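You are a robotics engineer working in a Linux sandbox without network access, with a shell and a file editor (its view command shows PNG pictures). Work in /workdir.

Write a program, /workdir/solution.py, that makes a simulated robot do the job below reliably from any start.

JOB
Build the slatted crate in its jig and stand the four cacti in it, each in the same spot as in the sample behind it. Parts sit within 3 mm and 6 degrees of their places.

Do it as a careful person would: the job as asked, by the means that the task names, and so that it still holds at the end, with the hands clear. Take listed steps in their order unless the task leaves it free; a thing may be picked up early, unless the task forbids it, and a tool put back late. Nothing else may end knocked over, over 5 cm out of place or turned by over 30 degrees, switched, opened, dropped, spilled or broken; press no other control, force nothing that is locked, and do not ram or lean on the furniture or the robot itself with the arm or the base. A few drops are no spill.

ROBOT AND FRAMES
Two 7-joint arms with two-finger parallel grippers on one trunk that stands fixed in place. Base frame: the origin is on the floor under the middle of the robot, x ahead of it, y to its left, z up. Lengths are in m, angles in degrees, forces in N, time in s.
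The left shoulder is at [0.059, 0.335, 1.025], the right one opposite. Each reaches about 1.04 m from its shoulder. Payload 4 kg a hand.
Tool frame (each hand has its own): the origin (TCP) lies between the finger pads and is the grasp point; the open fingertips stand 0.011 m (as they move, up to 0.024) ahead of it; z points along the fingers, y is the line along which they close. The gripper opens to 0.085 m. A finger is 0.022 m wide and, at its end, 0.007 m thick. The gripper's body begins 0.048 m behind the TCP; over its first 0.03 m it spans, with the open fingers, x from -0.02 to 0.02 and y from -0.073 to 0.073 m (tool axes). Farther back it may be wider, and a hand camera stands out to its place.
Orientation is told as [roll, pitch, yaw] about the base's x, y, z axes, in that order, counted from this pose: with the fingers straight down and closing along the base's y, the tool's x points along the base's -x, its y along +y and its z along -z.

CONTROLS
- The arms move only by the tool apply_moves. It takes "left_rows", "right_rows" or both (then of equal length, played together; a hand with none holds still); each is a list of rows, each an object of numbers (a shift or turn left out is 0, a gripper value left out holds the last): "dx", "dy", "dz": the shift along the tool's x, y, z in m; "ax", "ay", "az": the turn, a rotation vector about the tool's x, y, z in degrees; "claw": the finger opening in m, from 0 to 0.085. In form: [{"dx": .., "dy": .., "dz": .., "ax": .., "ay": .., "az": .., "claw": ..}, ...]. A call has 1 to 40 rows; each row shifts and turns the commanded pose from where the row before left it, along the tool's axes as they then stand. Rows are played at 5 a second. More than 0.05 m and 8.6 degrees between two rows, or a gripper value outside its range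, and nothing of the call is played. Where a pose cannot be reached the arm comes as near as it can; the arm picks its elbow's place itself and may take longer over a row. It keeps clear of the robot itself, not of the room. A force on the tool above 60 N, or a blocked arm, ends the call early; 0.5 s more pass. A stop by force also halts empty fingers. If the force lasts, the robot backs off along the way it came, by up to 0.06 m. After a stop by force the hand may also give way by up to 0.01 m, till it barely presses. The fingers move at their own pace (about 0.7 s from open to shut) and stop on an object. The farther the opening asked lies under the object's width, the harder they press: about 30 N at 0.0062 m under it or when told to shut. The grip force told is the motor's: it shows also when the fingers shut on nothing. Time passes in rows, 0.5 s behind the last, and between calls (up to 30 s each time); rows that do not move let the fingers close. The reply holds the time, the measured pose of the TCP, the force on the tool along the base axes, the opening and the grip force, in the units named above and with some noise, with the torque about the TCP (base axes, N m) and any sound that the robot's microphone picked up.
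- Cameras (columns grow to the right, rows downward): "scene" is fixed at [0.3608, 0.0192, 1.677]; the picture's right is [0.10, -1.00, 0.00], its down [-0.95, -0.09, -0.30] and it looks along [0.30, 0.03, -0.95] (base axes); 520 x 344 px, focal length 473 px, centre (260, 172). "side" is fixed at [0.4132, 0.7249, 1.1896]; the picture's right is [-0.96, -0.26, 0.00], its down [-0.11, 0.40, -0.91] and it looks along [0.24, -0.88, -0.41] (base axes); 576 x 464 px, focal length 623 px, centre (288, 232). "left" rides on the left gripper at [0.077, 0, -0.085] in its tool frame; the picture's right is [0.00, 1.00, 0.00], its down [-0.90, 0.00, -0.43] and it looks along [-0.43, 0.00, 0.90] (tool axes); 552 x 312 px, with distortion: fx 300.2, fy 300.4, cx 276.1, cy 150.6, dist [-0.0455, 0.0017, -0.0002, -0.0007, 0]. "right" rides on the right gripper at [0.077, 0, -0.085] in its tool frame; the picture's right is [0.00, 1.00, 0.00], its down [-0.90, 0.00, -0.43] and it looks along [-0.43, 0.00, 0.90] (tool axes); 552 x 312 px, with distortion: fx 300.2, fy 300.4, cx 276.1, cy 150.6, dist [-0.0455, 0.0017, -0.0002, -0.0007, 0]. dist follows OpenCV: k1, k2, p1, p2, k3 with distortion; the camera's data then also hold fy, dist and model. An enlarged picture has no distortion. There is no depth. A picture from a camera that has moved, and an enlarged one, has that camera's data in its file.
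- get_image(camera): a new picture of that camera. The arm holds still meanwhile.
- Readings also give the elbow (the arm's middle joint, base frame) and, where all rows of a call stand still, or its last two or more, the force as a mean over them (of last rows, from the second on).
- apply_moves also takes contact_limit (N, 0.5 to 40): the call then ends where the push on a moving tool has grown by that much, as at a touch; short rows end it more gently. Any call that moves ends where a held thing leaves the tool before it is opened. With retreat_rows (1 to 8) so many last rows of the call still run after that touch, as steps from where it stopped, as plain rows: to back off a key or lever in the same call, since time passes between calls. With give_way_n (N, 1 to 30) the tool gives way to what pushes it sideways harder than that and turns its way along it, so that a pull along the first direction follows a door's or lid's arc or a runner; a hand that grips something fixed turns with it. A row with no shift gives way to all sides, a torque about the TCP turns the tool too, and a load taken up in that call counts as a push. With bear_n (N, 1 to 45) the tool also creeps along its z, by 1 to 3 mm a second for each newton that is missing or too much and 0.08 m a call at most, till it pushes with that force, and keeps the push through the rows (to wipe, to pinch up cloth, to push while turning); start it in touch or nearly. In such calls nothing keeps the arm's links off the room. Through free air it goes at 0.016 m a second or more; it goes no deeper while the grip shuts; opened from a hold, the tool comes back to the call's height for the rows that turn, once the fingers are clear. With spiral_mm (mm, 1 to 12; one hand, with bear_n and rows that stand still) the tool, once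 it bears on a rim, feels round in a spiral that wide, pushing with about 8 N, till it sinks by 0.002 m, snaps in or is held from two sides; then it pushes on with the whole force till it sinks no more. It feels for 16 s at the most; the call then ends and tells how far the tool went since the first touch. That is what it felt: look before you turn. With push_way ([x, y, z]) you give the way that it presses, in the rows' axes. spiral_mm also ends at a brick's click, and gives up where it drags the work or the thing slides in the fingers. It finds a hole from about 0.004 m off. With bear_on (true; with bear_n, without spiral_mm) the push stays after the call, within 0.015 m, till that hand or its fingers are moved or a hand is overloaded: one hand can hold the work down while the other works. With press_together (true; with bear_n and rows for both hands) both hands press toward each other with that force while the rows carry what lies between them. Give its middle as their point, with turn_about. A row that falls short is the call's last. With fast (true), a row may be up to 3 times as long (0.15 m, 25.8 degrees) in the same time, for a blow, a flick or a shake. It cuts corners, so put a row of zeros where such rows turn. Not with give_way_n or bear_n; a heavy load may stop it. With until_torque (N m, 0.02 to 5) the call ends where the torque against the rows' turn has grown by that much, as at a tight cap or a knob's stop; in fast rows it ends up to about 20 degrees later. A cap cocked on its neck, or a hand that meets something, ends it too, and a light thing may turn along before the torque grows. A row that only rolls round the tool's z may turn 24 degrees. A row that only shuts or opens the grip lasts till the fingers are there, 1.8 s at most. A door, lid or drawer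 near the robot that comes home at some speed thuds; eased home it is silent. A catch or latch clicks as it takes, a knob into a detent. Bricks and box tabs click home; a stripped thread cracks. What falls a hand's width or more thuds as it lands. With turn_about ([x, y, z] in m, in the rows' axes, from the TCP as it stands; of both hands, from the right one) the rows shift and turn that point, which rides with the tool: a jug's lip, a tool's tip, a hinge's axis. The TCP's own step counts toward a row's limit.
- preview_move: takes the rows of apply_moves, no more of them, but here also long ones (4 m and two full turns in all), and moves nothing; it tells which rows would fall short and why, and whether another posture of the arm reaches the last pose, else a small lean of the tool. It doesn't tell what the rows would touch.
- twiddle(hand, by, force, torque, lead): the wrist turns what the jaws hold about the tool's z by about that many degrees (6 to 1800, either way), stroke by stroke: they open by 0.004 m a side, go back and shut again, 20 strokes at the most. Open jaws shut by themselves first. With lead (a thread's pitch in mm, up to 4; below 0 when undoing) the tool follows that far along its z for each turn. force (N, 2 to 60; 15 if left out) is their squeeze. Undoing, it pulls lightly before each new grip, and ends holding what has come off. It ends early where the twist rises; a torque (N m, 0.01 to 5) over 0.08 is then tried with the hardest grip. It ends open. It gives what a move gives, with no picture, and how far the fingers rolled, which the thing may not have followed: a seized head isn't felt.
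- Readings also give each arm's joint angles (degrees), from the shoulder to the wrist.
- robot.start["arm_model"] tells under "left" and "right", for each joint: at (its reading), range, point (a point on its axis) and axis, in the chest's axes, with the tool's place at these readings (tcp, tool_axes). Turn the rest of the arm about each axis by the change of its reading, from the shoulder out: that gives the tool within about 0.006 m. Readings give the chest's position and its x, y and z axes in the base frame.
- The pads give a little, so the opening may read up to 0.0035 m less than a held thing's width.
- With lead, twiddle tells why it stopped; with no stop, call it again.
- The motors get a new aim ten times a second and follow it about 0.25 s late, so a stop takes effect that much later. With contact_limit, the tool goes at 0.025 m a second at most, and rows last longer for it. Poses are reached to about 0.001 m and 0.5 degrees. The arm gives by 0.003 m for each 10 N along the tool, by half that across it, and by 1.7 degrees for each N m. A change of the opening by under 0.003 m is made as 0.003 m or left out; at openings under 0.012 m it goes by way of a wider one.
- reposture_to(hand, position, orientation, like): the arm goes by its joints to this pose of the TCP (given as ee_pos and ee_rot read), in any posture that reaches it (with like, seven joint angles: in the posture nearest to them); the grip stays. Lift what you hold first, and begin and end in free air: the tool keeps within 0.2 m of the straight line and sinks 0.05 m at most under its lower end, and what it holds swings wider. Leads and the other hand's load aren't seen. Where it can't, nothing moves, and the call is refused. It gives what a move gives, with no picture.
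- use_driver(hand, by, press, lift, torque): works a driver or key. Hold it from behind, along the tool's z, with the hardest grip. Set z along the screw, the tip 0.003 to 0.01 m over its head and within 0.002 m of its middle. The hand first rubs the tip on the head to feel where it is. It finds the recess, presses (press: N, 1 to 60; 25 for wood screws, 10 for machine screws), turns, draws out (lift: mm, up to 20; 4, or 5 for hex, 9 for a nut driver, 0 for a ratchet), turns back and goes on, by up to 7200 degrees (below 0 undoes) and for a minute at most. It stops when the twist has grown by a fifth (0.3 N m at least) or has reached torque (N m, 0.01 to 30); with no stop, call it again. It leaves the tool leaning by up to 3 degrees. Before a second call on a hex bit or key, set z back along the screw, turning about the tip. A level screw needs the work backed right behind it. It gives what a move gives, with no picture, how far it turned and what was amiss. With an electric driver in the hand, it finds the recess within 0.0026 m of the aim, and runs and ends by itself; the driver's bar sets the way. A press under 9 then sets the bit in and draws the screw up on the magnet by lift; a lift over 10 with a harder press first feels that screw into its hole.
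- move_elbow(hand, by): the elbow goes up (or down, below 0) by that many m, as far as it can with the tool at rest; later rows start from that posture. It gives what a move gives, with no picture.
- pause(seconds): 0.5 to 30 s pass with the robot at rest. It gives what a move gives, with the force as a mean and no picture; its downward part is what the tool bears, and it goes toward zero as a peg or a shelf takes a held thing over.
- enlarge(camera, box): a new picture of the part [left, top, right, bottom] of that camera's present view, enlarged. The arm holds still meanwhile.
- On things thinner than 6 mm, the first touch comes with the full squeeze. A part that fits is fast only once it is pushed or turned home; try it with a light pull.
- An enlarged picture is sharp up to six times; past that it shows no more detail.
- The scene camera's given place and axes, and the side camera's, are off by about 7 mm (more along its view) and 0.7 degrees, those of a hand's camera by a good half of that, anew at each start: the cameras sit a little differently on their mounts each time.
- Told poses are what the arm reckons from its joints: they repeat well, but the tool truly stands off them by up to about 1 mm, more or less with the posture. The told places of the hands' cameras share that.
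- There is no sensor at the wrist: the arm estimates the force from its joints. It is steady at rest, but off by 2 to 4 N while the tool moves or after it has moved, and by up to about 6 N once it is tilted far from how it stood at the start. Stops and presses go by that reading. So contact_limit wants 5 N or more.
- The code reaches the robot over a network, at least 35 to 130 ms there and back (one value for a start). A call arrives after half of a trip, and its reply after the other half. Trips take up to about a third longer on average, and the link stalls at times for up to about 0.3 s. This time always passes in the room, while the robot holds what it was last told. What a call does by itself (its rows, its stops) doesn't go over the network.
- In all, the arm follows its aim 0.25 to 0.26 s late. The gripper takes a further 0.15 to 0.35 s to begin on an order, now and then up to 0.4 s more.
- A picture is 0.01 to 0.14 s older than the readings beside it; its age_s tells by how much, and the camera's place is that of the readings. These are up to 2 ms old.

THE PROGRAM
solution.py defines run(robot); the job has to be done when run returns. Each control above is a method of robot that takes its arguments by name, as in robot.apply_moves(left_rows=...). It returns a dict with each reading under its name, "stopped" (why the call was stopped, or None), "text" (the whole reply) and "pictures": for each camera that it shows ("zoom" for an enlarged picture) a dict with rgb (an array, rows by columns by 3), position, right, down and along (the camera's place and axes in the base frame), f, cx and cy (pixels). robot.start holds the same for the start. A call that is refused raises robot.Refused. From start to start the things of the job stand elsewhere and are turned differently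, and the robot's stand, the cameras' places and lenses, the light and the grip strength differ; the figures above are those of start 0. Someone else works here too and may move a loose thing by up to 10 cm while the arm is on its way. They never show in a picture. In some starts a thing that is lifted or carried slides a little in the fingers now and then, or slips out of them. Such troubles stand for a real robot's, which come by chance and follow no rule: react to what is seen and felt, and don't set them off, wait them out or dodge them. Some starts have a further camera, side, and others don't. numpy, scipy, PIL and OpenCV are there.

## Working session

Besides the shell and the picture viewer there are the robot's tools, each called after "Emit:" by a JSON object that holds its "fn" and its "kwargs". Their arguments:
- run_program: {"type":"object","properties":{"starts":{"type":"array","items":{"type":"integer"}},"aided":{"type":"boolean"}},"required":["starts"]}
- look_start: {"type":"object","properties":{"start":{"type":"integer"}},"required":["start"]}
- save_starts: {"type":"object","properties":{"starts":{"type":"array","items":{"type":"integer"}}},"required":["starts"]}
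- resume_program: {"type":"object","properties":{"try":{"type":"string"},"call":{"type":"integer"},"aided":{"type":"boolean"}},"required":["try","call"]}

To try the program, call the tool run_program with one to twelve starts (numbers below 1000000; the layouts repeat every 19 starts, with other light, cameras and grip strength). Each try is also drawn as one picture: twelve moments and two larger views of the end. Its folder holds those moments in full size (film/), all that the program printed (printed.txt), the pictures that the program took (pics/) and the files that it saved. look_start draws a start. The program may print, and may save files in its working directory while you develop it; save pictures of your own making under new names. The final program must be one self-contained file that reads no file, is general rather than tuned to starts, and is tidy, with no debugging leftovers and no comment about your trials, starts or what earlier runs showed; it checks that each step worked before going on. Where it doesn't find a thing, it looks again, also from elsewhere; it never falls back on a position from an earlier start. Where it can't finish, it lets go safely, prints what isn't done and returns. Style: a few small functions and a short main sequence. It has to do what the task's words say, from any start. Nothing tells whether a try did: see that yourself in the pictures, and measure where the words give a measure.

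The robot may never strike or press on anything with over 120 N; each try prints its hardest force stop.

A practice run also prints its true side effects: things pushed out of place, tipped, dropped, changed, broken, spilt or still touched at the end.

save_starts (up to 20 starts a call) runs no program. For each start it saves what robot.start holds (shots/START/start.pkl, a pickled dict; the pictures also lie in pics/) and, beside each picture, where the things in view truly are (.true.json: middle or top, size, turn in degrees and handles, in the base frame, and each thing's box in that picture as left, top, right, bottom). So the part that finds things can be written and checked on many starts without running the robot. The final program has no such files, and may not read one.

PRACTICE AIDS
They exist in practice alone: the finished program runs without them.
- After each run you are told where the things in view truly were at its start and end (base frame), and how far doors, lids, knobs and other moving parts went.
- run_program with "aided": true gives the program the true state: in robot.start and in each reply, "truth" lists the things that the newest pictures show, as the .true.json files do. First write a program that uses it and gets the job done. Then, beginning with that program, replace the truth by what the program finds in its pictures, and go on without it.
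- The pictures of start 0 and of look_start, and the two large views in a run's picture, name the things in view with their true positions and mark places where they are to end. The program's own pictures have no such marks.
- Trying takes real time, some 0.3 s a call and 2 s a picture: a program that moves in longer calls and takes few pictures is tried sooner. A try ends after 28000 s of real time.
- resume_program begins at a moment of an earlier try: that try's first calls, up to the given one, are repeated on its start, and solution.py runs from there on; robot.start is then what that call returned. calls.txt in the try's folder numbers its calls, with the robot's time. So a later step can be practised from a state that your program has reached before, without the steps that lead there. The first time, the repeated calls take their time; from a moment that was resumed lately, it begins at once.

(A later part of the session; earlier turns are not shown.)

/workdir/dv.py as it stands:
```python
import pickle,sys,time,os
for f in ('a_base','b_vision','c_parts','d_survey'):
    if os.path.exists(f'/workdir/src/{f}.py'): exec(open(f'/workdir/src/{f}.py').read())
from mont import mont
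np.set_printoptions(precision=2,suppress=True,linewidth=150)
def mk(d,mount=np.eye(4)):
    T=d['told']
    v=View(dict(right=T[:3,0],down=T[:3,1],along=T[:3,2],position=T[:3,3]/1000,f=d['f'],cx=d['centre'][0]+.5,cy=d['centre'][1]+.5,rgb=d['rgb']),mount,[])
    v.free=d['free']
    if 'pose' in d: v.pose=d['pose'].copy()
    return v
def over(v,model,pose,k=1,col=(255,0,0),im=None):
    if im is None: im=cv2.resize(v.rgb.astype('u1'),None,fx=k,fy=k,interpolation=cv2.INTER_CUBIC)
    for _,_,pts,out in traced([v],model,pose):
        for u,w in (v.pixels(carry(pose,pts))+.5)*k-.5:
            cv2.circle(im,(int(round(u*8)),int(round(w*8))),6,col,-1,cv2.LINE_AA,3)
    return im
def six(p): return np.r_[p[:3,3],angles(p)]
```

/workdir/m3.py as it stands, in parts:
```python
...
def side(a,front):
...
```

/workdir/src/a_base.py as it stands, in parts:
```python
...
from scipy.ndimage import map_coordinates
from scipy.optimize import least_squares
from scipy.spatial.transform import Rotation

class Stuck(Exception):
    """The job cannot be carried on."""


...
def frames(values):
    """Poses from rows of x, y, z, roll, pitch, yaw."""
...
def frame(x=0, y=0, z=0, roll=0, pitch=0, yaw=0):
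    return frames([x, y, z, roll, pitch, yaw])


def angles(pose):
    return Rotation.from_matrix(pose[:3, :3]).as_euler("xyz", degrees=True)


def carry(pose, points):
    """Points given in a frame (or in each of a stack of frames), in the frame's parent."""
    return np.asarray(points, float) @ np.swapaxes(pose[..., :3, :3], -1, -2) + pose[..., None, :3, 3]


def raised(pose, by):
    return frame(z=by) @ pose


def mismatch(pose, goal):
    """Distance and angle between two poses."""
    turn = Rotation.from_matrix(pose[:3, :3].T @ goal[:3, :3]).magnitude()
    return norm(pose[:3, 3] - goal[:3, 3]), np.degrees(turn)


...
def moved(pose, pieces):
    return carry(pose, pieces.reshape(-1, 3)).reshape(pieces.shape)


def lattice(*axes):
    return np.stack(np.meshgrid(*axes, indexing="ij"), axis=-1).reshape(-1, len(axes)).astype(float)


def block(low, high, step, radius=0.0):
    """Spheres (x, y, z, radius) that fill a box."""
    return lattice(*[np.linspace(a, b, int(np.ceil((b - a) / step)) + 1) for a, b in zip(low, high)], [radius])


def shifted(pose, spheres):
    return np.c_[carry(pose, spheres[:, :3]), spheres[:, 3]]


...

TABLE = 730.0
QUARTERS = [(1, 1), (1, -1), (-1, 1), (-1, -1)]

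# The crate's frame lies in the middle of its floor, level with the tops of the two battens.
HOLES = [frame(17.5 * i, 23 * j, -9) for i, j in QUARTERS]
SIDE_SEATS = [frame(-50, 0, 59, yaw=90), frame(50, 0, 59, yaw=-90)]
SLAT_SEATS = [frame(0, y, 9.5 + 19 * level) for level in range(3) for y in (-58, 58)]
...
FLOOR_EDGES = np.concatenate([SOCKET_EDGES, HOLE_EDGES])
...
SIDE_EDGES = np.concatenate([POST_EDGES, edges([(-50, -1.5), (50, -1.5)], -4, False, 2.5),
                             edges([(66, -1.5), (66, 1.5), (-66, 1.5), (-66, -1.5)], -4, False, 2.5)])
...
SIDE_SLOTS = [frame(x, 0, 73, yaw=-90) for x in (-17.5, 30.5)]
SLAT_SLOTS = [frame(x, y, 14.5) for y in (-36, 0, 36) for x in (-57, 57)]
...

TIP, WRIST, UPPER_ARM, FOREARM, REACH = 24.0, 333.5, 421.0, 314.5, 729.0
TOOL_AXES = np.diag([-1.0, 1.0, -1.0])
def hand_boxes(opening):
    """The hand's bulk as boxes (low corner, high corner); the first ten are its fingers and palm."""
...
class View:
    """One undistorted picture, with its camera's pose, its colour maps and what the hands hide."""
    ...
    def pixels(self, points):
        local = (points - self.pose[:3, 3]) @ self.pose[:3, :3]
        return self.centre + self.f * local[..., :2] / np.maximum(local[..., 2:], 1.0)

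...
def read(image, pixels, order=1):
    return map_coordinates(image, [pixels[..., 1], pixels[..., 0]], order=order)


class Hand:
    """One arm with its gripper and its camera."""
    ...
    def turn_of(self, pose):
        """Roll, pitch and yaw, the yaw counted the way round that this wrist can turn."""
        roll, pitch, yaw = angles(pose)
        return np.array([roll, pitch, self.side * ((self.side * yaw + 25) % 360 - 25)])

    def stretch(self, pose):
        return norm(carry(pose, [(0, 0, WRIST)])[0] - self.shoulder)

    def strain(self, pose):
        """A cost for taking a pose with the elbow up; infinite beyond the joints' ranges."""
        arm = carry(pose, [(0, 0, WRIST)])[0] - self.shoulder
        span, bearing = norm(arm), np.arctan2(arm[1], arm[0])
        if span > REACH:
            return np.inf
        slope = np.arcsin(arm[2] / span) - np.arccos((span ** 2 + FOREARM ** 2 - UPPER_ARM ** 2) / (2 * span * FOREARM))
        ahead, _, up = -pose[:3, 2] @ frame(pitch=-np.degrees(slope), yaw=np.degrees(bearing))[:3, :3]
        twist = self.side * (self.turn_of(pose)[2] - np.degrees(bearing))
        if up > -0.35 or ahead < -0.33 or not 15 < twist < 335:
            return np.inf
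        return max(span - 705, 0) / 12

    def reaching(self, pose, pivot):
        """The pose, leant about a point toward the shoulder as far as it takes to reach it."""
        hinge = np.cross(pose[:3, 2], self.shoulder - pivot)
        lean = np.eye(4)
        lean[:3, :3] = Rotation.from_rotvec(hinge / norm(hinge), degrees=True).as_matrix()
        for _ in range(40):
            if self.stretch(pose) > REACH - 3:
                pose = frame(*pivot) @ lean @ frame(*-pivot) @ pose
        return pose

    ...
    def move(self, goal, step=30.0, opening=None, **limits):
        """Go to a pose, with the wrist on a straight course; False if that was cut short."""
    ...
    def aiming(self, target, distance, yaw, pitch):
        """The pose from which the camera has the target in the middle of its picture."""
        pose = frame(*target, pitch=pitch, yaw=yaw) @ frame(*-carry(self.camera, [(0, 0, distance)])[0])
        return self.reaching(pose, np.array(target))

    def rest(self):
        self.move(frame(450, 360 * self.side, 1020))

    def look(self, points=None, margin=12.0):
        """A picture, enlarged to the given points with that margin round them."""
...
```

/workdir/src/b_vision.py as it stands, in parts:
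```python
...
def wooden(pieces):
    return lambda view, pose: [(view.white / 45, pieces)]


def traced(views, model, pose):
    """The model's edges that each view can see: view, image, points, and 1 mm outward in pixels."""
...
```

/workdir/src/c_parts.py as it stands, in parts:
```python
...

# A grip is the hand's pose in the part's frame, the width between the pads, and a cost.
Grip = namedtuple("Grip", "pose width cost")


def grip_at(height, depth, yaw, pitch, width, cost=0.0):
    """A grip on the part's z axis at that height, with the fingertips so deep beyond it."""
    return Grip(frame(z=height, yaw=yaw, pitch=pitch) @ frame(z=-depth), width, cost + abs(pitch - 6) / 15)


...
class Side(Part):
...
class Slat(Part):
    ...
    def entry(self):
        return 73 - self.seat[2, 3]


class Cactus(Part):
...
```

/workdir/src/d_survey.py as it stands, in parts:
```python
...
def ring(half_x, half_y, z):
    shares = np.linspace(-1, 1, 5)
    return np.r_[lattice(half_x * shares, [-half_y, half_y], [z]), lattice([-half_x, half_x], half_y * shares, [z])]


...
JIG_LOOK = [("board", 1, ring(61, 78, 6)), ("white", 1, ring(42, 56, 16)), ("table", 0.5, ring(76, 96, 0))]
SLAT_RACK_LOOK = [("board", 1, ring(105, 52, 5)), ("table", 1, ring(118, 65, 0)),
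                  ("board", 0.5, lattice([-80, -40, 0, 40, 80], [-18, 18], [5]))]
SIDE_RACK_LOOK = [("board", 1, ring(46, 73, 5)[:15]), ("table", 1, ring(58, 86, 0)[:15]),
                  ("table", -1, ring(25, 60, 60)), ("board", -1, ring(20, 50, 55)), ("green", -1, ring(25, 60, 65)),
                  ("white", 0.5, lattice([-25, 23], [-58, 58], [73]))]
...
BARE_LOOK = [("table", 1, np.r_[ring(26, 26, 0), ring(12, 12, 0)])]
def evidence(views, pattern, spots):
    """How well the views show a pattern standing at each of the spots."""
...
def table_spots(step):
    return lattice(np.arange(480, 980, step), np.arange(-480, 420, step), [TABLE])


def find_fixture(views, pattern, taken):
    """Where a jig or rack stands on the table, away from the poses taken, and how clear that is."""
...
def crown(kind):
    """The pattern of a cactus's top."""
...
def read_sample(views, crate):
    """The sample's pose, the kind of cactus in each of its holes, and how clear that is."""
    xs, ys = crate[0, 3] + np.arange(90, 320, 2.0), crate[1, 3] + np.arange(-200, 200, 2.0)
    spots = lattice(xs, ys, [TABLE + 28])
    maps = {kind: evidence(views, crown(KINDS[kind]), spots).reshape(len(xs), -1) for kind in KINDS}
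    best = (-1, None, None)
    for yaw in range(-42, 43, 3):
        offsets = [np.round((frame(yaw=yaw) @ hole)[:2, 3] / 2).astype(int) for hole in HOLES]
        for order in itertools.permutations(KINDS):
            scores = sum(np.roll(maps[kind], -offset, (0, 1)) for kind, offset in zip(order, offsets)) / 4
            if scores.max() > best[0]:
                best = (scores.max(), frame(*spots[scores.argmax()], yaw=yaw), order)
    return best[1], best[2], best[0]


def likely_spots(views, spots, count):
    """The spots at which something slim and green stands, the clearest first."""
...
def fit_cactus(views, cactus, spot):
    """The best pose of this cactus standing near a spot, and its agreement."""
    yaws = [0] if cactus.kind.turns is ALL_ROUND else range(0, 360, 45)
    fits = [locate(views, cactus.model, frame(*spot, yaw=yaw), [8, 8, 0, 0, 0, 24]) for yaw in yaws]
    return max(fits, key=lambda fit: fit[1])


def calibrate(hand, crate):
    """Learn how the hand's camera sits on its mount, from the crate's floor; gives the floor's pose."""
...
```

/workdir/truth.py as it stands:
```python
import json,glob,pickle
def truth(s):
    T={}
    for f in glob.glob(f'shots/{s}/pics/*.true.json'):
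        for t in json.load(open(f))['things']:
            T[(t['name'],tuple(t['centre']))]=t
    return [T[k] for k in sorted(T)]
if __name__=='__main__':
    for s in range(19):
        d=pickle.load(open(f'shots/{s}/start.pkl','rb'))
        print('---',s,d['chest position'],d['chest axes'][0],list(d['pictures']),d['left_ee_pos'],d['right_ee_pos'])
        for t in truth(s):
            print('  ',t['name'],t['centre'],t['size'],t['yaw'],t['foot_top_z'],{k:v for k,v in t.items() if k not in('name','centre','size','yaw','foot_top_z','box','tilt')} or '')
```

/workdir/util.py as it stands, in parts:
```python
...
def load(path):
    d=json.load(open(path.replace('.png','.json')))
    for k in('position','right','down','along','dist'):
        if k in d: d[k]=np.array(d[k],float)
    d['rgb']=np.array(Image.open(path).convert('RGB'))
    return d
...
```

```bash
cd /workdir; python3 - <<'E'
s=open('src/a_base.py').read()
s=s.replace('from scipy.optimize import least_squares','from scipy.optimize import least_squares, linear_sum_assignment')
s=s.replace('HOLES = [frame(17.5 * i, 23 * j, -9) for','HOLES = [frame(17.5 * i, 23 * j, -9, yaw=-90) for')
s=s.replace('''class Stuck(Exception):
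    """The job cannot be carried on."""
''','''class Stuck(Exception):
    """A step cannot be carried on."""
''')
s=s.replace('''    def rest(self):
        self.move(frame(450, 360 * self.side, 1020))
''','''    def aloft(self, pose, height):
        """The pose lifted to a height for travelling, and drawn back from under the window sill."""
        tip = np.array([min(pose[0, 3], 845), pose[1, 3], max(pose[2, 3], height)])
        return self.reaching(frame(*(tip - pose[:3, 3])) @ pose, tip)

    def travel(self, goal, height=OVER_ALL + 20, opening=None):
        """Go up, across and down to a pose."""
        if mismatch(self.pose, goal)[0] < 25 and mismatch(self.pose, goal)[1] < 20:
            return self.move(goal, 8, opening)
        return (self.move(self.aloft(self.pose, height), 15) and self.move(self.aloft(goal, height), 30, opening)
                and self.move(goal, 15))

    def rest(self):
        """Go aside, with the arm in its usual posture."""
        place = frame(450, 360 * self.side, 1020, yaw=20 * self.side)
        if mismatch(self.pose, place)[0] > 5:
            self.move(self.aloft(self.pose, OVER_ALL + 20), 15)
            self.move(place)
        joints = self.reading[self.name + "_joint angles"]
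        if mismatch(self.pose, place)[0] > 5 or abs(joints[4]) > 70 or joints[5] < 30:
            self.reading = self.robot.reposture_to(
                hand=self.name, position=list((place @ frame(z=TIP))[:3, 3] / 1000), orientation=list(angles(place)),
                like=self.robot.start[self.name + "_joint angles"])
''')
s=s.replace('TABLE = 730.0\n','TABLE, OVER_ALL = 730.0, 865.0\n')
open('src/a_base.py','w').write(s)
s=open('src/d_survey.py').read()
s=s.replace('TABLE + 28','TABLE + 31')
s=s.replace('''    fits = [locate(views, cactus.model, frame(*spot, yaw=yaw), [8, 8, 0, 0, 0, 24]) for yaw in yaws]
    return max(fits, key=lambda fit: fit[1])
''','''    fits = [locate(views, cactus.model, frame(*spot, yaw=yaw), [10, 10, 0, 0, 0, 24]) for yaw in yaws]
    pose, score = max(fits, key=lambda fit: fit[1])
    colours = crown(cactus.kind) + [(cactus.kind.pot, 1, lattice([-11], [-5, 0, 5], [10, 19]))]
    colours[1] = (*colours[1][:2], carry(pose, colours[1][2]) - pose[:3, 3])
    return pose, (score + evidence(views, colours, pose[None, :3, 3])[0]) / 2
''')
open('src/d_survey.py','w').write(s)
E
cat > src/e_job.py <<'E'


# ---------------------------------------------------------------- planning

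SILL = block((920, -500, 900), (950, 500, 920), 20, 5)
SAMPLE_BULK = np.r_[block((-48, -62, -20), (48, 62, 62), 14, 5), block((-20, -30, 75), (20, 30, 88), 14, 6)]
Plan = namedtuple("Plan", "cost hand grip goal")


def clearance(poses, opening, spheres):
    """The least gap between a hand in these poses and the spheres."""
    boxes = hand_boxes(opening)
    middles, halves, least = boxes.mean(axis=1), (boxes[:, 1] - boxes[:, 0]) / 2, 50.0
    for pose in poses:
        local = shifted(inv(pose), spheres)
        local = local[norm(local[:, :2], axis=1) < 150]
        gaps = norm(np.maximum(np.abs(local[:, None, :3] - middles) - halves, 0), axis=2) - local[:, 3:]
        over_table = (carry(pose, middles)[:, 2] - halves @ np.abs(pose[2, :3])).min() - TABLE
        least = min(gaps.min(initial=least), over_table)
    return least


def way(hand, pose, straight):
    """Poses along a hand's way up from a pose: first straight, then to the travelling height."""
    low = raised(pose, straight)
    high = hand.aloft(low, OVER_ALL + 50)
    return [pose, raised(pose, straight / 2), low, frame(*(high - low)[:3, 3] / 2) @ low, high]


def effort(hand, pose, straight, width, spheres):
    """A cost for coming down to a pose with the fingers open; infinite where there is no room."""
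    cost = max(hand.strain(pose), hand.strain(raised(pose, straight)))
    gap = clearance(way(hand, pose, straight), width + 10, spheres) if cost < np.inf else 0
    return cost + max(10 - gap, 0) / 2 if gap > 2.5 else np.inf


def best_plan(hands, part, grips, goals, spheres, in_hand=False):
    """The easiest way to take a part and bring it to one of the goals (pairs of pose and cost), if any."""
    best, starts = Plan(np.inf, None, None, None), []
    for hand, grip in itertools.product(hands, grips):
        taking = 0 if in_hand else effort(hand, part.pose @ grip.pose, part.rise, grip.width, spheres)
        starts.append((taking + grip.cost, hand, grip))
    for start, hand, grip in sorted(starts, key=lambda entry: entry[0]):
        for goal, cost in goals:
            swing = abs(hand.turn_of(goal @ grip.pose)[2] - hand.turn_of(part.pose @ grip.pose)[2])
            cost += start + swing / 180 * (0.5 + abs(angles(grip.pose)[1]) / 15)
            if cost < best.cost:
                cost += effort(hand, goal @ grip.pose, part.entry, grip.width, spheres)
                best = Plan(cost, hand, grip, goal) if cost < best.cost else best
    return best if best.hand else None


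# ---------------------------------------------------------------- the work

class Job:
    """What is known of the table, and the steps that the hands take on it."""

    def __init__(self, robot):
        self.hands = left, right = Hand(robot, "left"), Hand(robot, "right")
        left.other, right.other = right, left
        self.crate, self.sample = frame(), None
        self.parts, self.views = [], []

    def overlook(self, x, points=None):
        """Pictures from both hands, held high and aimed at that distance from the robot."""
        share = (x - 640) / 220
        for hand in self.hands:
            target = (x, self.crate[1, 3] - 50 + 160 * hand.side, 750)
            hand.travel(hand.aiming(target, 470 + 50 * share, 0, 4 - 18 * share), opening=6)
        return [hand.look(points) for hand in self.hands]

    def fixture(self, name, pattern, taken):
        for x in (660, 760, 560):
            pose, score = find_fixture(self.overlook(x), pattern, taken)
            if score > 0.5:
                return pose
        raise Stuck(f"the {name} was not found")

    def survey(self):
        """Find the jig, set the cameras right, read the sample and find every part."""
        jig = self.fixture("jig", JIG_LOOK, [])
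        floors = [calibrate(hand, raised(jig, 18)) for hand in self.hands]
        self.crate = frames(np.mean([[*floor[:3, 3], *angles(floor)] for floor in floors], axis=0))
        self.hands[1].rest()
        slat_rack = self.fixture("slat rack", SLAT_RACK_LOOK, [jig])
        side_rack = self.fixture("side rack", SIDE_RACK_LOOK, [jig, slat_rack])
        self.parts = [Side("side", side_rack @ slot, seat) for slot, seat in zip(SIDE_SLOTS, SIDE_SEATS)]
        self.parts += [Slat("end slat", slat_rack @ slot, seat) for slot, seat in zip(SLAT_SLOTS, SLAT_SEATS)]
        for x in (880, 940, 820):
            views = self.overlook(x, carry(self.crate, lattice([120, 270], [-170, 130], [70])))
            self.sample, order, score = read_sample(views, self.crate)
            if score > 0.5:
                break
        else:
            raise Stuck("the sample cannot be read")
        cacti = [Cactus(name, hole) for name, hole in zip(order, HOLES)]
        self.parts += sorted(cacti, key=lambda cactus: cactus.rise + cactus.kind.heights[0])
        self.find_cacti()

    def loose_cacti(self):
        return [part for part in self.parts if isinstance(part, Cactus) and not part.done]

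    def find_cacti(self):
        """Look over the whole table for the cacti that are not yet in the crate."""
        self.views = self.overlook(860) + self.overlook(640)
        spots, cacti = table_spots(3), self.loose_cacti()
        for box in (self.sample, self.crate):
            spots = spots[(np.abs(carry(inv(box), spots)[:, :2]) > [58, 72]).any(axis=1)]
        fits = []
        for spot in sorted(likely_spots(self.views, spots, len(cacti) + 3), key=lambda spot: spot[0]):
            views = self.overlook(spot[0], spot + lattice([-8, 8], [-8, 8], [0, 95]))
            fits.append([fit_cactus(views, cactus, spot) for cactus in cacti])
        for cactus in cacti:
            cactus.pose = None
        scores = np.array([[score for _, score in row] for row in fits]).reshape(-1, len(cacti))
        for row, column in zip(*linear_sum_assignment(scores, maximize=True)):
            if scores[row, column] > 0.35:
                cacti[column].pose = fits[row][column][0]

    def obstacles(self, without):
        others = [part.spheres() for part in self.parts if part.pose is not None and part not in without]
        return np.concatenate([SILL, shifted(self.sample, SAMPLE_BULK)] + others)

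    def seats(self, part):
        return [(self.crate @ part.seat @ frame(yaw=turn), 0.5 * (turn != 0)) for turn in part.turns]

    def parking(self, cactus):
        """Goals on bare table in front of the jig, well away from everything else."""
        spots = carry(self.crate, lattice(np.arange(-165, -104, 15), np.arange(-280, 61, 10), [-18]))
        spheres = self.obstacles([])
        gaps = norm(spots[:, None, :2] - spheres[:, :2], axis=2).min(axis=1)
        scores = np.minimum(gaps, 90) * (evidence(self.views, BARE_LOOK, spots) > 0.6) - 0.02 * norm(spots - self.crate[:3, 3], axis=1)
        return [(frame(*spots[scores.argmax()], yaw=yaw), 0.0) for yaw in cactus.turns] if scores.max() > 30 else []

    def clear_the_way(self, part, goals):
        """Stand aside the cactus that is in the way, or the part itself, to take it differently."""
        cacti = [cactus for cactus in self.loose_cacti() if cactus.pose is not None]
        plan = best_plan(self.hands, part, part.grips, goals, self.obstacles([part] + cacti))
        if plan:
            poses = way(plan.hand, part.pose @ plan.grip.pose, part.rise) + [plan.goal @ plan.grip.pose]
            others = [cactus for cactus in cacti if cactus is not part]
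            part = min(others, key=lambda cactus: clearance(poses, plan.grip.width + 10, cactus.spheres()))
        if part not in cacti:
            raise Stuck("there is no room to take it")
        self.bring(part, self.parking(part), lambda *_: None)

    def bring(self, part, goals, make_room):
        """One go at taking a part and setting it down at one of the goals."""
        for _ in range(6):
            plan = best_plan(self.hands, part, part.grips, goals, self.obstacles([part]))
            if plan is None:
                return make_room(part, goals)
            hand, grip = plan.hand, plan.grip
            hand.other.rest()
            if not hand.travel(raised(part.pose @ grip.pose, part.rise), opening=grip.width + 10):
                raise Stuck("the hand was stopped on its way")
            if self.look_over(hand, part) < 4:
                self.take(hand, part, grip)
                return self.set_down(hand, part, grip, goals)

    def look_over(self, hand, part):
        """Correct a standing part's pose from the hand above it; gives how far off it was."""
        view = hand.look(part.spheres()[:, :3], 20)
        pose, score = locate([view], part.model, part.pose, part.slack)
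        if score < 0.4:
            raise Stuck("it is not where it was seen")
        shift, turn = mismatch(pose, part.pose)
        part.pose = pose
        return max(shift, turn / 3)

    def take(self, hand, part, grip):
        above = raised(part.pose @ grip.pose, part.rise)
        hand.move(above, 5)
        if not hand.move(part.pose @ grip.pose, 4, contact_limit=8):
            hand.move(above, 8)
            raise Stuck("the fingers met something on their way down")
        hand.grip(max(grip.width - 8, 0))
        if not 0.45 * grip.width < hand.opening < grip.width + 4:
            hand.grip(grip.width + 10)
            hand.move(above, 8)
            raise Stuck("the fingers missed it")
        part.held = inv(hand.pose) @ part.pose
        hand.move(raised(hand.pose, part.rise), 5)

    def watch_from(self, hand, part):
        """Bring the other hand's camera to where it sees the held part from the side."""
        watcher, target = hand.other, (hand.pose @ part.held)[:3, 3] + [0, 0, part.bulk[:, 2].mean() - 10]
        body = shifted(hand.pose, np.concatenate([block(low, high, 25) for low, high in hand_boxes(hand.opening)]))
        options = []
        for yaw, distance in itertools.product((0, 20, 270, 295), (340, 390, 450)):
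            pose = watcher.aiming(target, distance, yaw * watcher.side, -22)
            cramped = max(35 - clearance([pose], 6, body), 0)
            options.append((watcher.strain(pose) / 4 + cramped + distance / 200 - 2 * abs(pose[:3, 0] @ hand.pose[:3, 1]), pose))
        watcher.travel(min(options, key=lambda option: option[0])[1], opening=6)

    def measure(self, hand, part):
        """See how the part lies in the hand; gives how far the crate seems to stand off from here."""
        guess = hand.pose @ part.held
        points = carry(guess, part.bulk[:, :3])
        at_crate = norm(guess[:2, 3] - self.crate[:2, 3]) < 70
        if at_crate:
            points = np.r_[points, carry(self.crate, lattice([-48, 48], [-62, 62], [0, 59]))]
        views = [hand.look(points, 8), hand.other.look(points, 8)]
        offset = np.eye(4)
        if at_crate:
            walls = [moved(side.seat, SIDE_EDGES) for side in self.parts[:2] if side.done]
            marks = wooden(np.concatenate([FLOOR_EDGES] + walls))
            own, other = [locate([view], marks, self.crate, (3.5, 3.5, 1.5, 0.1, 0.1, 0.8))[0] for view in views]
            views[1].pose = own @ inv(other) @ views[1].pose
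            offset = own @ inv(self.crate)
        pivot = frame(*carry(hand.pose, [(0, 0, 10)])[0], yaw=angles(hand.pose)[2])
        pose, score = locate(views, part.model, guess, part.wobble, pivot)
        if score < 0.25:
            raise Stuck("it cannot be seen in the hand")
        part.held = inv(hand.pose) @ pose
        return offset

    def set_down(self, hand, part, grip, goals):
        """Carry the held part over a goal, line it up by sight, lower it by touch and let go."""
        part.pose = hand.pose @ part.held
        spheres, offset = self.obstacles([part]), np.eye(4)
        height = OVER_ALL + hand.pose[2, 3] - (part.spheres() @ [0, 0, 1, -1]).min()
        goal = best_plan([hand], part, [grip], goals, spheres, True).goal
        hand.travel(raised(goal, part.entry) @ inv(part.held), height)
        self.watch_from(hand, part)
        for _ in range(10):
            offset = self.measure(hand, part)
            if isinstance(part, Cactus):
                goal = goal @ frame(yaw=angles(inv(goal) @ hand.pose @ part.held)[2])
            above = raised(offset @ goal, part.entry) @ inv(part.held)
            off = norm(carry(above @ part.held, part.bulk[:, :3]) - carry(hand.pose @ part.held, part.bulk[:, :3]), axis=1).max()
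            hand.move(above, 4)
            if off > 1.5:
                continue
            hand.move(raised(above, 3 - part.entry), 4, contact_limit=8) and hand.move(raised(above, -3 - part.entry), 1.5, contact_limit=part.push)
            offset = self.measure(hand, part)
            shift, _ = mismatch(hand.pose @ part.held, offset @ goal)
            if shift < 2.5:
                break
            hand.move(above, 4)
        else:
            raise Stuck("it will not go in")
        hand.grip(grip.width + 10)
        part.pose = goal
        hand.move(raised(hand.pose, part.entry), 8)
        hand.other.rest()
        return True

    def install(self, part):
        for _ in range(6):
            try:
                if part.pose is None:
                    self.find_cacti()
                elif self.bring(part, self.seats(part), self.clear_the_way):
                    part.done = True
                    return
            except Stuck as reason:
                print(f"{part.name}: {reason}")
                raise
        raise Stuck(f"the {part.name} is not in its place")


def run(robot):
    job = Job(robot)
    try:
        job.survey()
        for part in job.parts:
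            job.install(part)
    except Stuck as reason:
        print("Not done:", reason)
    for hand in job.hands:
        hand.rest()
E
cat > src/z_debug.py <<'E'


# ======== debug wrapper (not part of the final file)
import pickle, time, traceback, os
_log = open('log.txt', 'w'); _n = [0]; _truth = {}; _t = [0.0]; _pic = [0]
np.set_printoptions(precision=1, suppress=True, linewidth=200)
def LOG(*a):
    print('%5.0f' % _t[0], *a, file=_log); _log.flush()
def _six(p): return np.r_[p[:3, 3], angles(p)]
class _Robot:
    def __init__(s, r): s.r = r; s.start = r.start; s.Refused = r.Refused; s.calls = 0; s.note(r.start)
    def note(s, o):
        if 'truth' in o: _truth['now'] = o['truth']
        if 'time' in o: _t[0] = o['time']
    def __getattr__(s, name):
        def call(**k):
            try: o = getattr(s.r, name)(**k)
            except Exception as e:
                LOG('REFUSED', name, str(e)[:300]); raise
            s.calls += 1; s.note(o); _pic[0] = s.calls
            if name != 'enlarge':
                h = 'left' if 'left_rows' in k or k.get('hand') == 'left' else 'right'
                head = o['text'].split('time:')[0].strip().replace('\n', ' ')
                if name != 'apply_moves' or o['stopped'] or 'contact_limit' in k or 'claw' in k[h + '_rows'][0] and len(k[h + '_rows']) == 2 and 'dx' not in k[h + '_rows'][0] or len(head) > 60:
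                    LOG('  #%d' % s.calls, name[:5], h, k.get('contact_limit', ''), (1000 * np.array(o[h + '_ee_pos'])), 'F', o[h + '_wrist_force'], 'w %.1f' % (1000 * o[h + '_gripper_width']), head[:260], o[h + '_joint angles'] if len(head) > 60 and 'reach' in head else '')
            return o
        return call
_View = View.__init__
def _vi(s, *a):
    _View(s, *a); s.id = _pic[0]; s.hands = a[2]
View.__init__ = _vi
def _dump(v): return dict(id=v.id, told=v.told, pose=v.pose.copy(), f=v.f, centre=v.centre, free=np.packbits(v.free), hands=v.hands)
_rec = []
_locate = locate
def locate(views, model, guess, spread, pivot=None):
    t = time.time(); pose, score = _locate(views, model, guess, spread, pivot)
    import sys
    f = sys._getframe(1); who = f.f_code.co_name
    if who not in ('fit_cactus', 'calibrate') and f.f_back.f_code.co_name != 'fit_cactus':
        part = f.f_locals.get('part'); isp = part is not None and model is part.model
        pv = guess if pivot is None else pivot
        extra = ''
        if isp and 'now' in _truth:
            mid = carry(pose, [(0, 0, 0)])[0]; key = part.name.split()[0] if 'cactus' in part.name else part.name
            c = [x for x in _truth['now'] if key in x['name'] and 'dresser' not in x['name']]
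            if c:
                x = min(c, key=lambda x: norm(1000 * np.array(x['centre'][:2]) - mid[:2]))
                extra = 'true %s top %.0f yaw %s tilt %s' % (1000 * np.array(x['centre']), 1000 * x['foot_top_z'][1], x['yaw'], x['tilt'])
        LOG('  L%d' % len(_rec), who[:7], [v.id for v in views], part.name if isp else 'marks', 'd', _six(inv(pv) @ pose @ inv(guess) @ pv), '%.2f' % score, _six(pose) if isp else '', extra)
        _rec.append(dict(views=[_dump(v) for v in views], guess=guess, pose=pose, spread=spread, pivot=pivot, name=part.name if isp else 'marks',
                         traces=[(tr[0].id, tr[0].pixels(carry(pose, tr[2])).astype('f4')) for tr in traced(views, model, pose)], truth=_truth.get('now')))
    return pose, score
_fit = fit_cactus; _fits = []
def fit_cactus(views, cactus, spot):
    r = _fit(views, cactus, spot); LOG('  fit', [v.id for v in views], spot[:2], cactus.name[:7], _six(r[0])[[0, 1, 5]], '%.2f' % r[1])
    _fits.append(dict(views=[_dump(v) for v in views], spot=spot, name=cactus.name, truth=_truth.get('now'))); return r
_best = best_plan
def best_plan(hands, part, *a):
    t = time.time(); p = _best(hands, part, *a)
    LOG('plan', part.name, p and ('%.1f' % p.cost, p.hand.name, p.hand.turn_of(part.pose @ p.grip.pose), p.hand.turn_of(p.goal @ p.grip.pose), p.grip.width, p.goal[:3, 3]), '%.1fs' % (time.time() - t)); return p
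def _wrap(name):
    f = globals()[name]
    def g(*a):
        r = f(*a); LOG(name, [(_six(x) if getattr(x, 'shape', 0) == (4, 4) else x) for x in (r if isinstance(r, tuple) else [r])]); return r
    globals()[name] = g
for _k in ('find_fixture', 'read_sample', 'calibrate'): _wrap(_k)
_print = print
def print(*a, **k):
    _print(*a, **k)
    if 'file' not in k: LOG('PRINT', *a)
_run = run
def run(robot):
    t = time.time()
    try: _run(_Robot(robot))
    except Exception:
        LOG(traceback.format_exc()); raise
    finally:
        pickle.dump(dict(rec=_rec, fits=_fits), open('rec.pkl', 'wb')); LOG('real time %.0f' % (time.time() - t))
E
cat > mk.sh <<'E'
#!/bin/bash
cd /workdir; cat src/a_base.py src/b_vision.py src/c_parts.py src/d_survey.py src/e_job.py > final.py
if [ "$1" = final ]; then cp final.py solution.py; else cat final.py src/z_debug.py > solution.py; fi
python3 -m py_compile solution.py && wc -l final.py
E
chmod +x mk.sh; ./mk.sh; sed -i "s/'d_survey')/'d_survey','e_job')/" dv.py
cat > t11.py <<'E'
from dv import *
from truth import truth
class R: pass
for st in map(int,sys.argv[1:]):
    r=R();r.start=pickle.load(open(f'shots/{st}/start.pkl','rb'));J=Job(r);T=truth(st)
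    y0=1000*[t for t in T if 'side' in t['name']][0]['centre'][1]+195
    J.crate=frame(678,y0,748);J.sample=frame(870,y0+60,761)
    J.parts=[Side('side',frame(750.5,y0-195,730)@a,b) for a,b in zip(SIDE_SLOTS,SIDE_SEATS)]+[Slat('slat',frame(683,y0+185,730)@a,b) for a,b in zip(SLAT_SLOTS,SLAT_SEATS)]
    for k,h in zip(('barrel','cluster','column','saguaro'),(2,3,1,0)):
        c=Cactus(k,HOLES[h]);t=[t for t in T if k in t['name']][0];c.pose=frame(*1000*np.array(t['centre'][:2]),730,yaw=t['yaw']);J.parts.append(c)
    def show(p,part): return 'None' if p is None else '%.1f%s %d/%d>%d%s'%(p.cost,p.hand.name[0],*p.hand.turn_of(part.pose@p.grip.pose)[1:],p.hand.turn_of(p.goal@p.grip.pose)[2],'P'*(p.grip.width==27))
    out=[];t0=time.time();park=[(frame(530,y0-100,730,yaw=y),0) for y in range(0,360,30)]
    for part in J.parts:
        for it in range(4):
            p=best_plan(J.hands,part,part.grips,J.seats(part),J.obstacles([part]))
            out.append(part.name[:3]+':'+show(p,part))
            if p: part.pose=p.goal;part.done=True;break
            def bring(c,goals,_):
                q=best_plan(J.hands,c,c.grips,goals,J.obstacles([c]));out.append('[park '+c.name[:3]+':'+show(q,c)+']')
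                if q: c.pose=q.goal
            J.bring=bring;J.views=[];globals()['evidence']=lambda v,p,s:np.ones(len(s))
            try: J.clear_the_way(part,J.seats(part))
            except Stuck as e: out.append('STUCK');break
    print(st,int(y0),' '.join(out),'%.0fs'%(time.time()-t0))
E
python3 t11.py 0 1 2 3
```

```text
915 final.pyTraceback (most recent call last):
  File "/workdir/t11.py", line 22, in <module>
    try: J.clear_the_way(part,J.seats(part))
         ~~~~~~~~~~~~~~~^^^^^^^^^^^^^^^^^^^^
  File "<string>", line 145, in clear_the_way
  File "<string>", line 132, in parking
  File "<string>", line 34, in evidence
AttributeError: 'float' object has no attribute 'mean'
```

```bash
cd /workdir; sed -i "s/globals()\['evidence'\]=/import dv;dv.evidence=/" t11.py; python3 t11.py $(seq 0 9) > v/p1.txt & python3 t11.py $(seq 10 18) > v/p2.txt; wait; cat v/p1.txt v/p2.txt; wc -l src/*.py
```

```text
0 10 sid:0.9r 0/-89>-270 sid:3.6r 30/-90>-90 sla:0.2l 9/180>180 sla:0.0l 5/180>180 sla:0.2l 9/180>180 sla:0.0l 5/180>180 sla:0.2l 9/180>180 sla:0.0l 5/180>180 bar:3.9l 7/119>135 clu:2.9r 0/-234>-183 col:1.1r 8/-194>-180 sag:None [park sag:6.6r 47/-212>-225P] sag:1.0l 7/240>180 14s
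1 -90 sid:0.9r 0/-89>-270 sid:None STUCK sla:0.0r 5/-180>-180 sla:0.2l 9/180>180 sla:0.0r 5/-180>-180 sla:0.0l 5/180>180 sla:0.2r 9/-180>-180 sla:0.0l 5/180>180 bar:4.3r 7/-105>-135 clu:2.6r 7/-18>-3 col:1.0r 8/-182>-180 sag:4.3r 40/-158>-219 10s
2 10 sid:0.9r 0/-89>-270 sid:3.5r 30/-90>-90 sla:0.2l 9/180>180 sla:None [park clu:0.2l 8/210>207] sla:0.0l 5/180>180 sla:0.2l 9/180>180 sla:0.0l 5/180>180 sla:0.2l 9/180>180 sla:0.0l 5/180>180 bar:4.1l 0/105>180 clu:2.8l 7/87>147 col:1.0r 8/-178>-180 sag:None [park sag:6.8r 48/-215>-209P] sag:1.0l 7/120>180 16s
3 60 sid:1.7r 0/-89>-270 sid:4.1r 30/-90>-90 sla:0.2l 3/180>180 sla:0.0l 5/180>180 sla:0.0l 5/180>180 sla:0.0l 5/180>180 sla:0.0l 5/180>180 sla:0.0l 5/180>180 bar:4.0l 0/129>180 clu:2.8l 7/84>147 col:0.8l 8/132>180 sag:1.0l 7/124>180 11s
4 -40 sid:0.9r 0/-89>-270 sid:None STUCK sla:0.0r 5/-180>-180 sla:0.0l 5/180>180 sla:0.4r 12/-180>-180 sla:0.0l 5/180>180 sla:0.6l 15/180>180 sla:0.0l 5/180>180 bar:4.0r 0/-132>-180 clu:2.8r 0/-190>-182 col:None [park col:4.3r -39/-13>-45] col:1.0r 8/-180>-180 sag:0.8r 7/-209>-180 14s
5 60 sid:1.8r 0/-89>-270 sid:4.1r 30/-90>-90 sla:None [park col:0.2l 7/228>240] sla:0.0l 5/180>180 sla:0.0l 5/180>180 sla:0.0l 5/180>180 sla:0.0l 5/180>180 sla:0.0l 5/180>180 sla:0.0l 5/180>180 bar:4.2l 8/216>225 clu:2.5l 8/132>147 col:1.0l 8/180>180 sag:0.7l 7/200>180 12s
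6 -40 sid:0.9r 0/-89>-270 sid:None STUCK sla:0.0r 5/-180>-180 sla:0.0l 5/180>180 sla:0.4r 12/-180>-180 sla:0.0l 5/180>180 sla:0.6l 15/180>180 sla:0.0l 5/180>180 bar:4.9r 7/-154>-180 clu:2.9r 0/-154>-183 col:0.7r 7/-209>-180 sag:0.9r 8/-133>-180 8s
7 -40 sid:0.9r 0/-89>-270 sid:None STUCK sla:0.0r 5/-180>-180 sla:0.0l 5/180>180 sla:0.4r 12/-180>-180 sla:0.0l 5/180>180 sla:0.6l 15/180>180 sla:0.0l 5/180>180 bar:4.2r 0/-87>-180 clu:2.8r 8/-272>-212 col:0.8r 8/-129>-180 sag:0.7r 8/-166>-180 11s
8 10 sid:0.9r 0/-89>-270 sid:3.2r 25/-90>-90 sla:None [park clu:0.2l 8/169>177] sla:0.2l 9/180>180 sla:0.0l 5/180>180 sla:0.2l 9/180>180 sla:0.0l 5/180>180 sla:0.2l 9/180>180 sla:0.0l 5/180>180 bar:4.5l 7/136>135 clu:2.6l 8/177>147 col:1.1r 8/-193>-180 sag:0.7l 8/163>180 12s
9 -40 sid:0.9r 0/-89>-270 sid:None STUCK sla:0.0r 5/-180>-180 sla:0.0l 5/180>180 sla:0.4r 12/-180>-180 sla:0.0l 5/180>180 sla:0.6l 15/180>180 sla:0.0l 5/180>180 bar:4.0r 0/-33>0 clu:2.5l 8/132>147 col:0.9r 7/-108>-180 sag:1.2r 15/-177>-180 10s
10 10 sid:0.9r 0/-89>-270 sid:3.3r 25/-90>-90 sla:0.2l 9/180>180 sla:0.0l 5/180>180 sla:0.2l 9/180>180 sla:0.0l 5/180>180 sla:0.2l 9/180>180 sla:0.0l 5/180>180 bar:4.4l 0/244>135 clu:3.7r 16/-191>-182 col:1.1r 7/-189>-180 sag:2.0r 15/-90>-180 11s
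11 -40 sid:0.9r 0/-89>-270 sid:None STUCK sla:0.0r 5/-180>-180 sla:0.0l 5/180>180 sla:0.4r 12/-180>-180 sla:0.0l 5/180>180 sla:0.6l 15/180>180 sla:0.0l 5/180>180 bar:4.3r 8/-226>-224 clu:6.7r 31/-180>-212 col:0.9r 7/-244>-180 sag:1.1r 7/-101>-180 8s
12 10 sid:0.9r 0/-89>-270 sid:3.2r 25/-90>-90 sla:0.2l 9/180>180 sla:0.0l 5/180>180 sla:0.2l 9/180>180 sla:0.0l 5/180>180 sla:0.2l 9/180>180 sla:0.0l 5/180>180 bar:4.2l 0/105>0 clu:3.9r 15/-210>-182 col:1.1l 7/189>180 sag:1.6r 15/-131>-180 13s
13 60 sid:1.7r 0/-89>-270 sid:4.4r 30/-90>-90 sla:0.0l 5/180>180 sla:0.0l 5/180>180 sla:0.0l 5/180>180 sla:0.0l 5/180>180 sla:0.0l 5/180>180 sla:0.0l 5/180>180 bar:4.1l 0/65>0 clu:3.0r 8/-182>-183 col:1.7r 15/-237>-180 sag:3.8r 32/-114>-189 11s
14 10 sid:0.9r 0/-89>-270 sid:3.6r 30/-90>-90 sla:0.2l 9/180>180 sla:0.0l 5/180>180 sla:0.2l 9/180>180 sla:0.0l 5/180>180 sla:0.2l 9/180>180 sla:0.0l 5/180>180 bar:4.2r 7/-250>-210 clu:2.9r 0/-137>-182 col:1.0r 8/-183>-180 sag:1.3r 15/-169>-180 9s
15 10 sid:0.9r 0/-89>-270 sid:3.1r 25/-90>-90 sla:0.2l 9/180>180 sla:0.0l 5/180>180 sla:0.2l 9/180>180 sla:0.0l 5/180>180 sla:0.2l 9/180>180 sla:0.0l 5/180>180 bar:None [park bar:12.8r -48/-25>-255P] bar:4.2l 0/120>0 clu:2.5l 7/151>147 col:1.1r 7/-172>-180 sag:1.7l 7/108>180 18s
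16 60 sid:1.6r 0/-89>-270 sid:3.7r 30/-90>-90 sla:0.0l 5/180>180 sla:0.0l 5/180>180 sla:0.0l 5/180>180 sla:0.0l 5/180>180 sla:0.0l 5/180>180 sla:0.0l 5/180>180 bar:4.4l 7/144>135 clu:2.9l 7/222>147 col:1.1l 7/165>180 sag:1.3l 16/175>180 9s
17 10 sid:0.9r 0/-89>-270 sid:3.5r 30/-90>-90 sla:0.2l 9/180>180 sla:None [park col:0.2l 7/142>135] sla:0.0l 5/180>180 sla:0.2l 9/180>180 sla:0.0l 5/180>180 sla:0.2l 9/180>180 sla:0.0l 5/180>180 bar:4.0l 0/133>180 clu:2.8r 0/-194>-182 col:1.0r 8/-180>-180 sag:1.7r 15/-119>-180 16s
18 10 sid:1.7r 5/-89>-270 sid:3.2r 25/-90>-90 sla:0.2l 9/180>180 sla:0.0l 5/180>180 sla:0.2l 9/180>180 sla:0.0l 5/180>180 sla:0.2l 9/180>180 sla:0.0l 5/180>180 bar:4.4l 0/-11>0 clu:2.8r 0/10>-3 col:1.0r 8/-180>-179 sag:1.9r 15/-99>-180 9s
  325 src/a_base.py
   86 src/b_vision.py
  116 src/c_parts.py
  116 src/d_survey.py
  272 src/e_job.py
    7 src/t_reach.py
   31 src/t_survey.py
   78 src/z_debug.py
 1031 total
```

```bash
cd /workdir; python3 - <<'E'
s=open('src/a_base.py').read()
s=s.replace('314.5, 729.0','314.5, 732.0').replace('if self.stretch(pose) > REACH - 3:','if self.stretch(pose) > REACH - 4:')
s=s.replace('return max(span - 705, 0) / 12','return max(span - 700, 0) ** 2 / 400')
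s=s.replace('''    def aloft(self''','''    def over(self, pose, by):
        return self.reaching(raised(pose, by), pose[:3, 3] + [0, 0, by])

    def aloft(self''')
open('src/a_base.py','w').write(s)
s=open('src/e_job.py').read()
a=s.index('def way(');b=s.index('def best_plan')
s=s[:a]+'''def way(hand, pose, rise):
    """Poses along a hand's way up from a pose: first straight up, then to the travelling height."""
    low = hand.over(pose, rise)
    high = hand.aloft(low, OVER_ALL + 50)
    return [pose, raised(pose, rise / 2), low, frame(*(high - low)[:3, 3] / 2) @ low, high]


def effort(hand, pose, upright, rise, opening, spheres):
    """A cost for coming down to a pose, the last of the way without leaning; infinite if there is no room."""
    cost = max(hand.strain(pose), hand.strain(raised(pose, upright)))
    gap = clearance(way(hand, pose, rise), opening, spheres) if cost < np.inf else 0
    return cost + max(10 - gap, 0) / 2 if gap > 2.5 else np.inf


'''+s[b:]
s=s.replace('effort(hand, part.pose @ grip.pose, part.rise, grip.width, spheres)','effort(hand, part.pose @ grip.pose, 10, part.rise, grip.wide, spheres)')
s=s.replace('effort(hand, goal @ grip.pose, part.entry, grip.width, spheres)','effort(hand, goal @ grip.pose, part.entry, part.entry, grip.loose, spheres)')
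s=s.replace('plan.grip.width + 10','plan.grip.wide').replace('opening=grip.width + 10','opening=grip.wide')
s=s.replace('''            hand.grip(grip.width + 10)
            hand.move(above, 8)''','''            hand.grip(grip.wide)
            hand.move(above, 8)''').replace('hand.grip(grip.width + 10)','hand.grip(grip.loose)')
s=s.replace('hand.travel(raised(part.pose @ grip.pose, part.rise),','hand.travel(hand.over(part.pose @ grip.pose, part.rise),')
s=s.replace('above = raised(part.pose @ grip.pose, part.rise)','above = hand.over(part.pose @ grip.pose, part.rise)')
s=s.replace('''        hand.move(raised(hand.pose, part.rise), 5)
''','''        hand.move(raised(hand.pose, 10), 2.5)
        hand.move(above, 5)
''')
s=s.replace('''        self.parts = [Side("side", side_rack @ slot''','''        for_sides = wooden(np.concatenate([moved(slot, SIDE_EDGES) for slot in SIDE_SLOTS]))
        views = self.overlook(side_rack[0, 3], carry(side_rack, ring(40, 70, 73)))
        side_rack = locate(views, for_sides, side_rack, (14, 14, 0, 0, 0, 8))[0]
        self.parts = [Side("side", side_rack @ slot''')
open('src/e_job.py','w').write(s)
s=open('src/c_parts.py').read()
s=s.replace('''# A grip is the hand's pose in the part's frame, the width between the pads, and a cost.
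Grip = namedtuple("Grip", "pose width cost")
''','''# A grip is the hand's pose in the part's frame, the openings to hold, take and let go, and a cost.
Grip = namedtuple("Grip", "pose width wide loose cost")
''').replace('''    return Grip(frame(z=height, yaw=yaw, pitch=pitch) @ frame(z=-depth), width, cost + abs(pitch - 6) / 15)''','''    pose = frame(z=height, yaw=yaw, pitch=pitch) @ frame(z=-depth)
    return Grip(pose, width, width + 11, max(width + 6, 13), cost + abs(pitch - 6) / 15)''')
open('src/c_parts.py','w').write(s)
E
./mk.sh; python3 t11.py 1 4
```

```text
923 final.py
1 -90 sid:0.9r 0/-89>-270 sid:2.6r 10/-89>-89 sla:0.0r 5/-180>-180 sla:0.2l 5/180>180 sla:0.0r 5/-180>-180 sla:0.0l 5/180>180 sla:0.2r 9/-180>-180 sla:0.0l 5/180>180 bar:3.6r 7/-30>-30 clu:1.8r 0/-198>-183 col:0.6r 8/-182>-180 sag:4.5r 40/-158>-219 11s
4 -40 sid:0.9r 0/-89>-270 sid:3.0r 20/-89>-89 sla:0.0r 5/-180>-180 sla:0.0l 5/180>180 sla:0.4r 12/-180>-180 sla:0.0l 5/180>180 sla:0.6l 15/180>180 sla:0.0l 5/180>180 bar:3.3r 0/-176>-224 clu:1.8r 0/-190>-182 col:12.2r -39/-13>-255 sag:0.7l 8/160>159 10s
```

Emit:
{"fn": "run_program", "kwargs": {"starts": [16], "aided": true}}

```text
start 16: the program ran to its end; ended at 280 s after 186 calls; force stops 0; side effects: none; picture: runs/011_start16/film.png
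truly, at the start (base frame, m): slatted crate side middle [0.726, -0.135, 0.769], turned -90.0 degrees; slatted crate side middle [0.774, -0.135, 0.769], turned -90.0 degrees; eared end slat middle [0.626, 0.281, 0.744], turned -90.0 degrees; eared end slat middle [0.626, 0.245, 0.744], turned -90.0 degrees; eared end slat middle [0.626, 0.209, 0.744], turned -90.0 degrees; eared end slat middle [0.74, 0.281, 0.744], turned -90.0 degrees; eared end slat middle [0.74, 0.245, 0.744], turned -90.0 degrees; eared end slat middle [0.74, 0.209, 0.744], turned -90.0 degrees; big potted barrel cactus middle [0.577, 0.111, 0.76], turned 159.0 degrees; big potted cluster cactus middle [0.597, -0.006, 0.77], turned -15.0 degrees; big potted saguaro cactus middle [0.582, -0.21, 0.777], turned 175.0 degrees; big potted column cactus middle [0.624, -0.123, 0.772], turned -45.0 degrees; crate floor middle [0.678, 0.06, 0.742], turned -90.0 degrees; dresser cornice middle [0.537, 0.45, 0.739], turned -90.0 degrees; dresser shelf middle [0.601, 0.435, 0.748], turned -90.0 degrees; dresser shelf middle [0.659, 0.435, 0.748], turned -90.0 degrees
truly, at the end (base frame, m): slatted crate side middle [0.634, 0.06, 0.773], turned 90.0 degrees; slatted crate side middle [0.722, 0.06, 0.774], turned -90.0 degrees; eared end slat middle [0.626, 0.281, 0.744], turned -90.0 degrees; eared end slat middle [0.626, 0.245, 0.744], turned -90.0 degrees; eared end slat middle [0.626, 0.209, 0.745], turned -90.0 degrees; eared end slat middle [0.74, 0.281, 0.744], turned -90.0 degrees; eared end slat middle [0.74, 0.245, 0.744], turned -90.0 degrees; eared end slat middle [0.74, 0.209, 0.744], turned -90.0 degrees; big potted barrel cactus middle [0.577, 0.111, 0.76], turned 159.0 degrees; big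 potted cluster cactus middle [0.597, -0.006, 0.77], turned -15.0 degrees; big potted saguaro cactus middle [0.582, -0.21, 0.777], turned 175.0 degrees; big potted column cactus middle [0.624, -0.123, 0.772], turned -45.0 degrees; dresser cornice middle [0.537, 0.45, 0.739], turned -90.0 degrees; dresser shelf middle [0.601, 0.435, 0.748], turned -90.0 degrees; dresser shelf middle [0.659, 0.435, 0.748], turned -90.0 degrees; plate rack middle [0.74, 0.435, 0.787], turned -90.0 degrees
end slat: it cannot be seen in the hand
Not done: it cannot be seen in the hand
```

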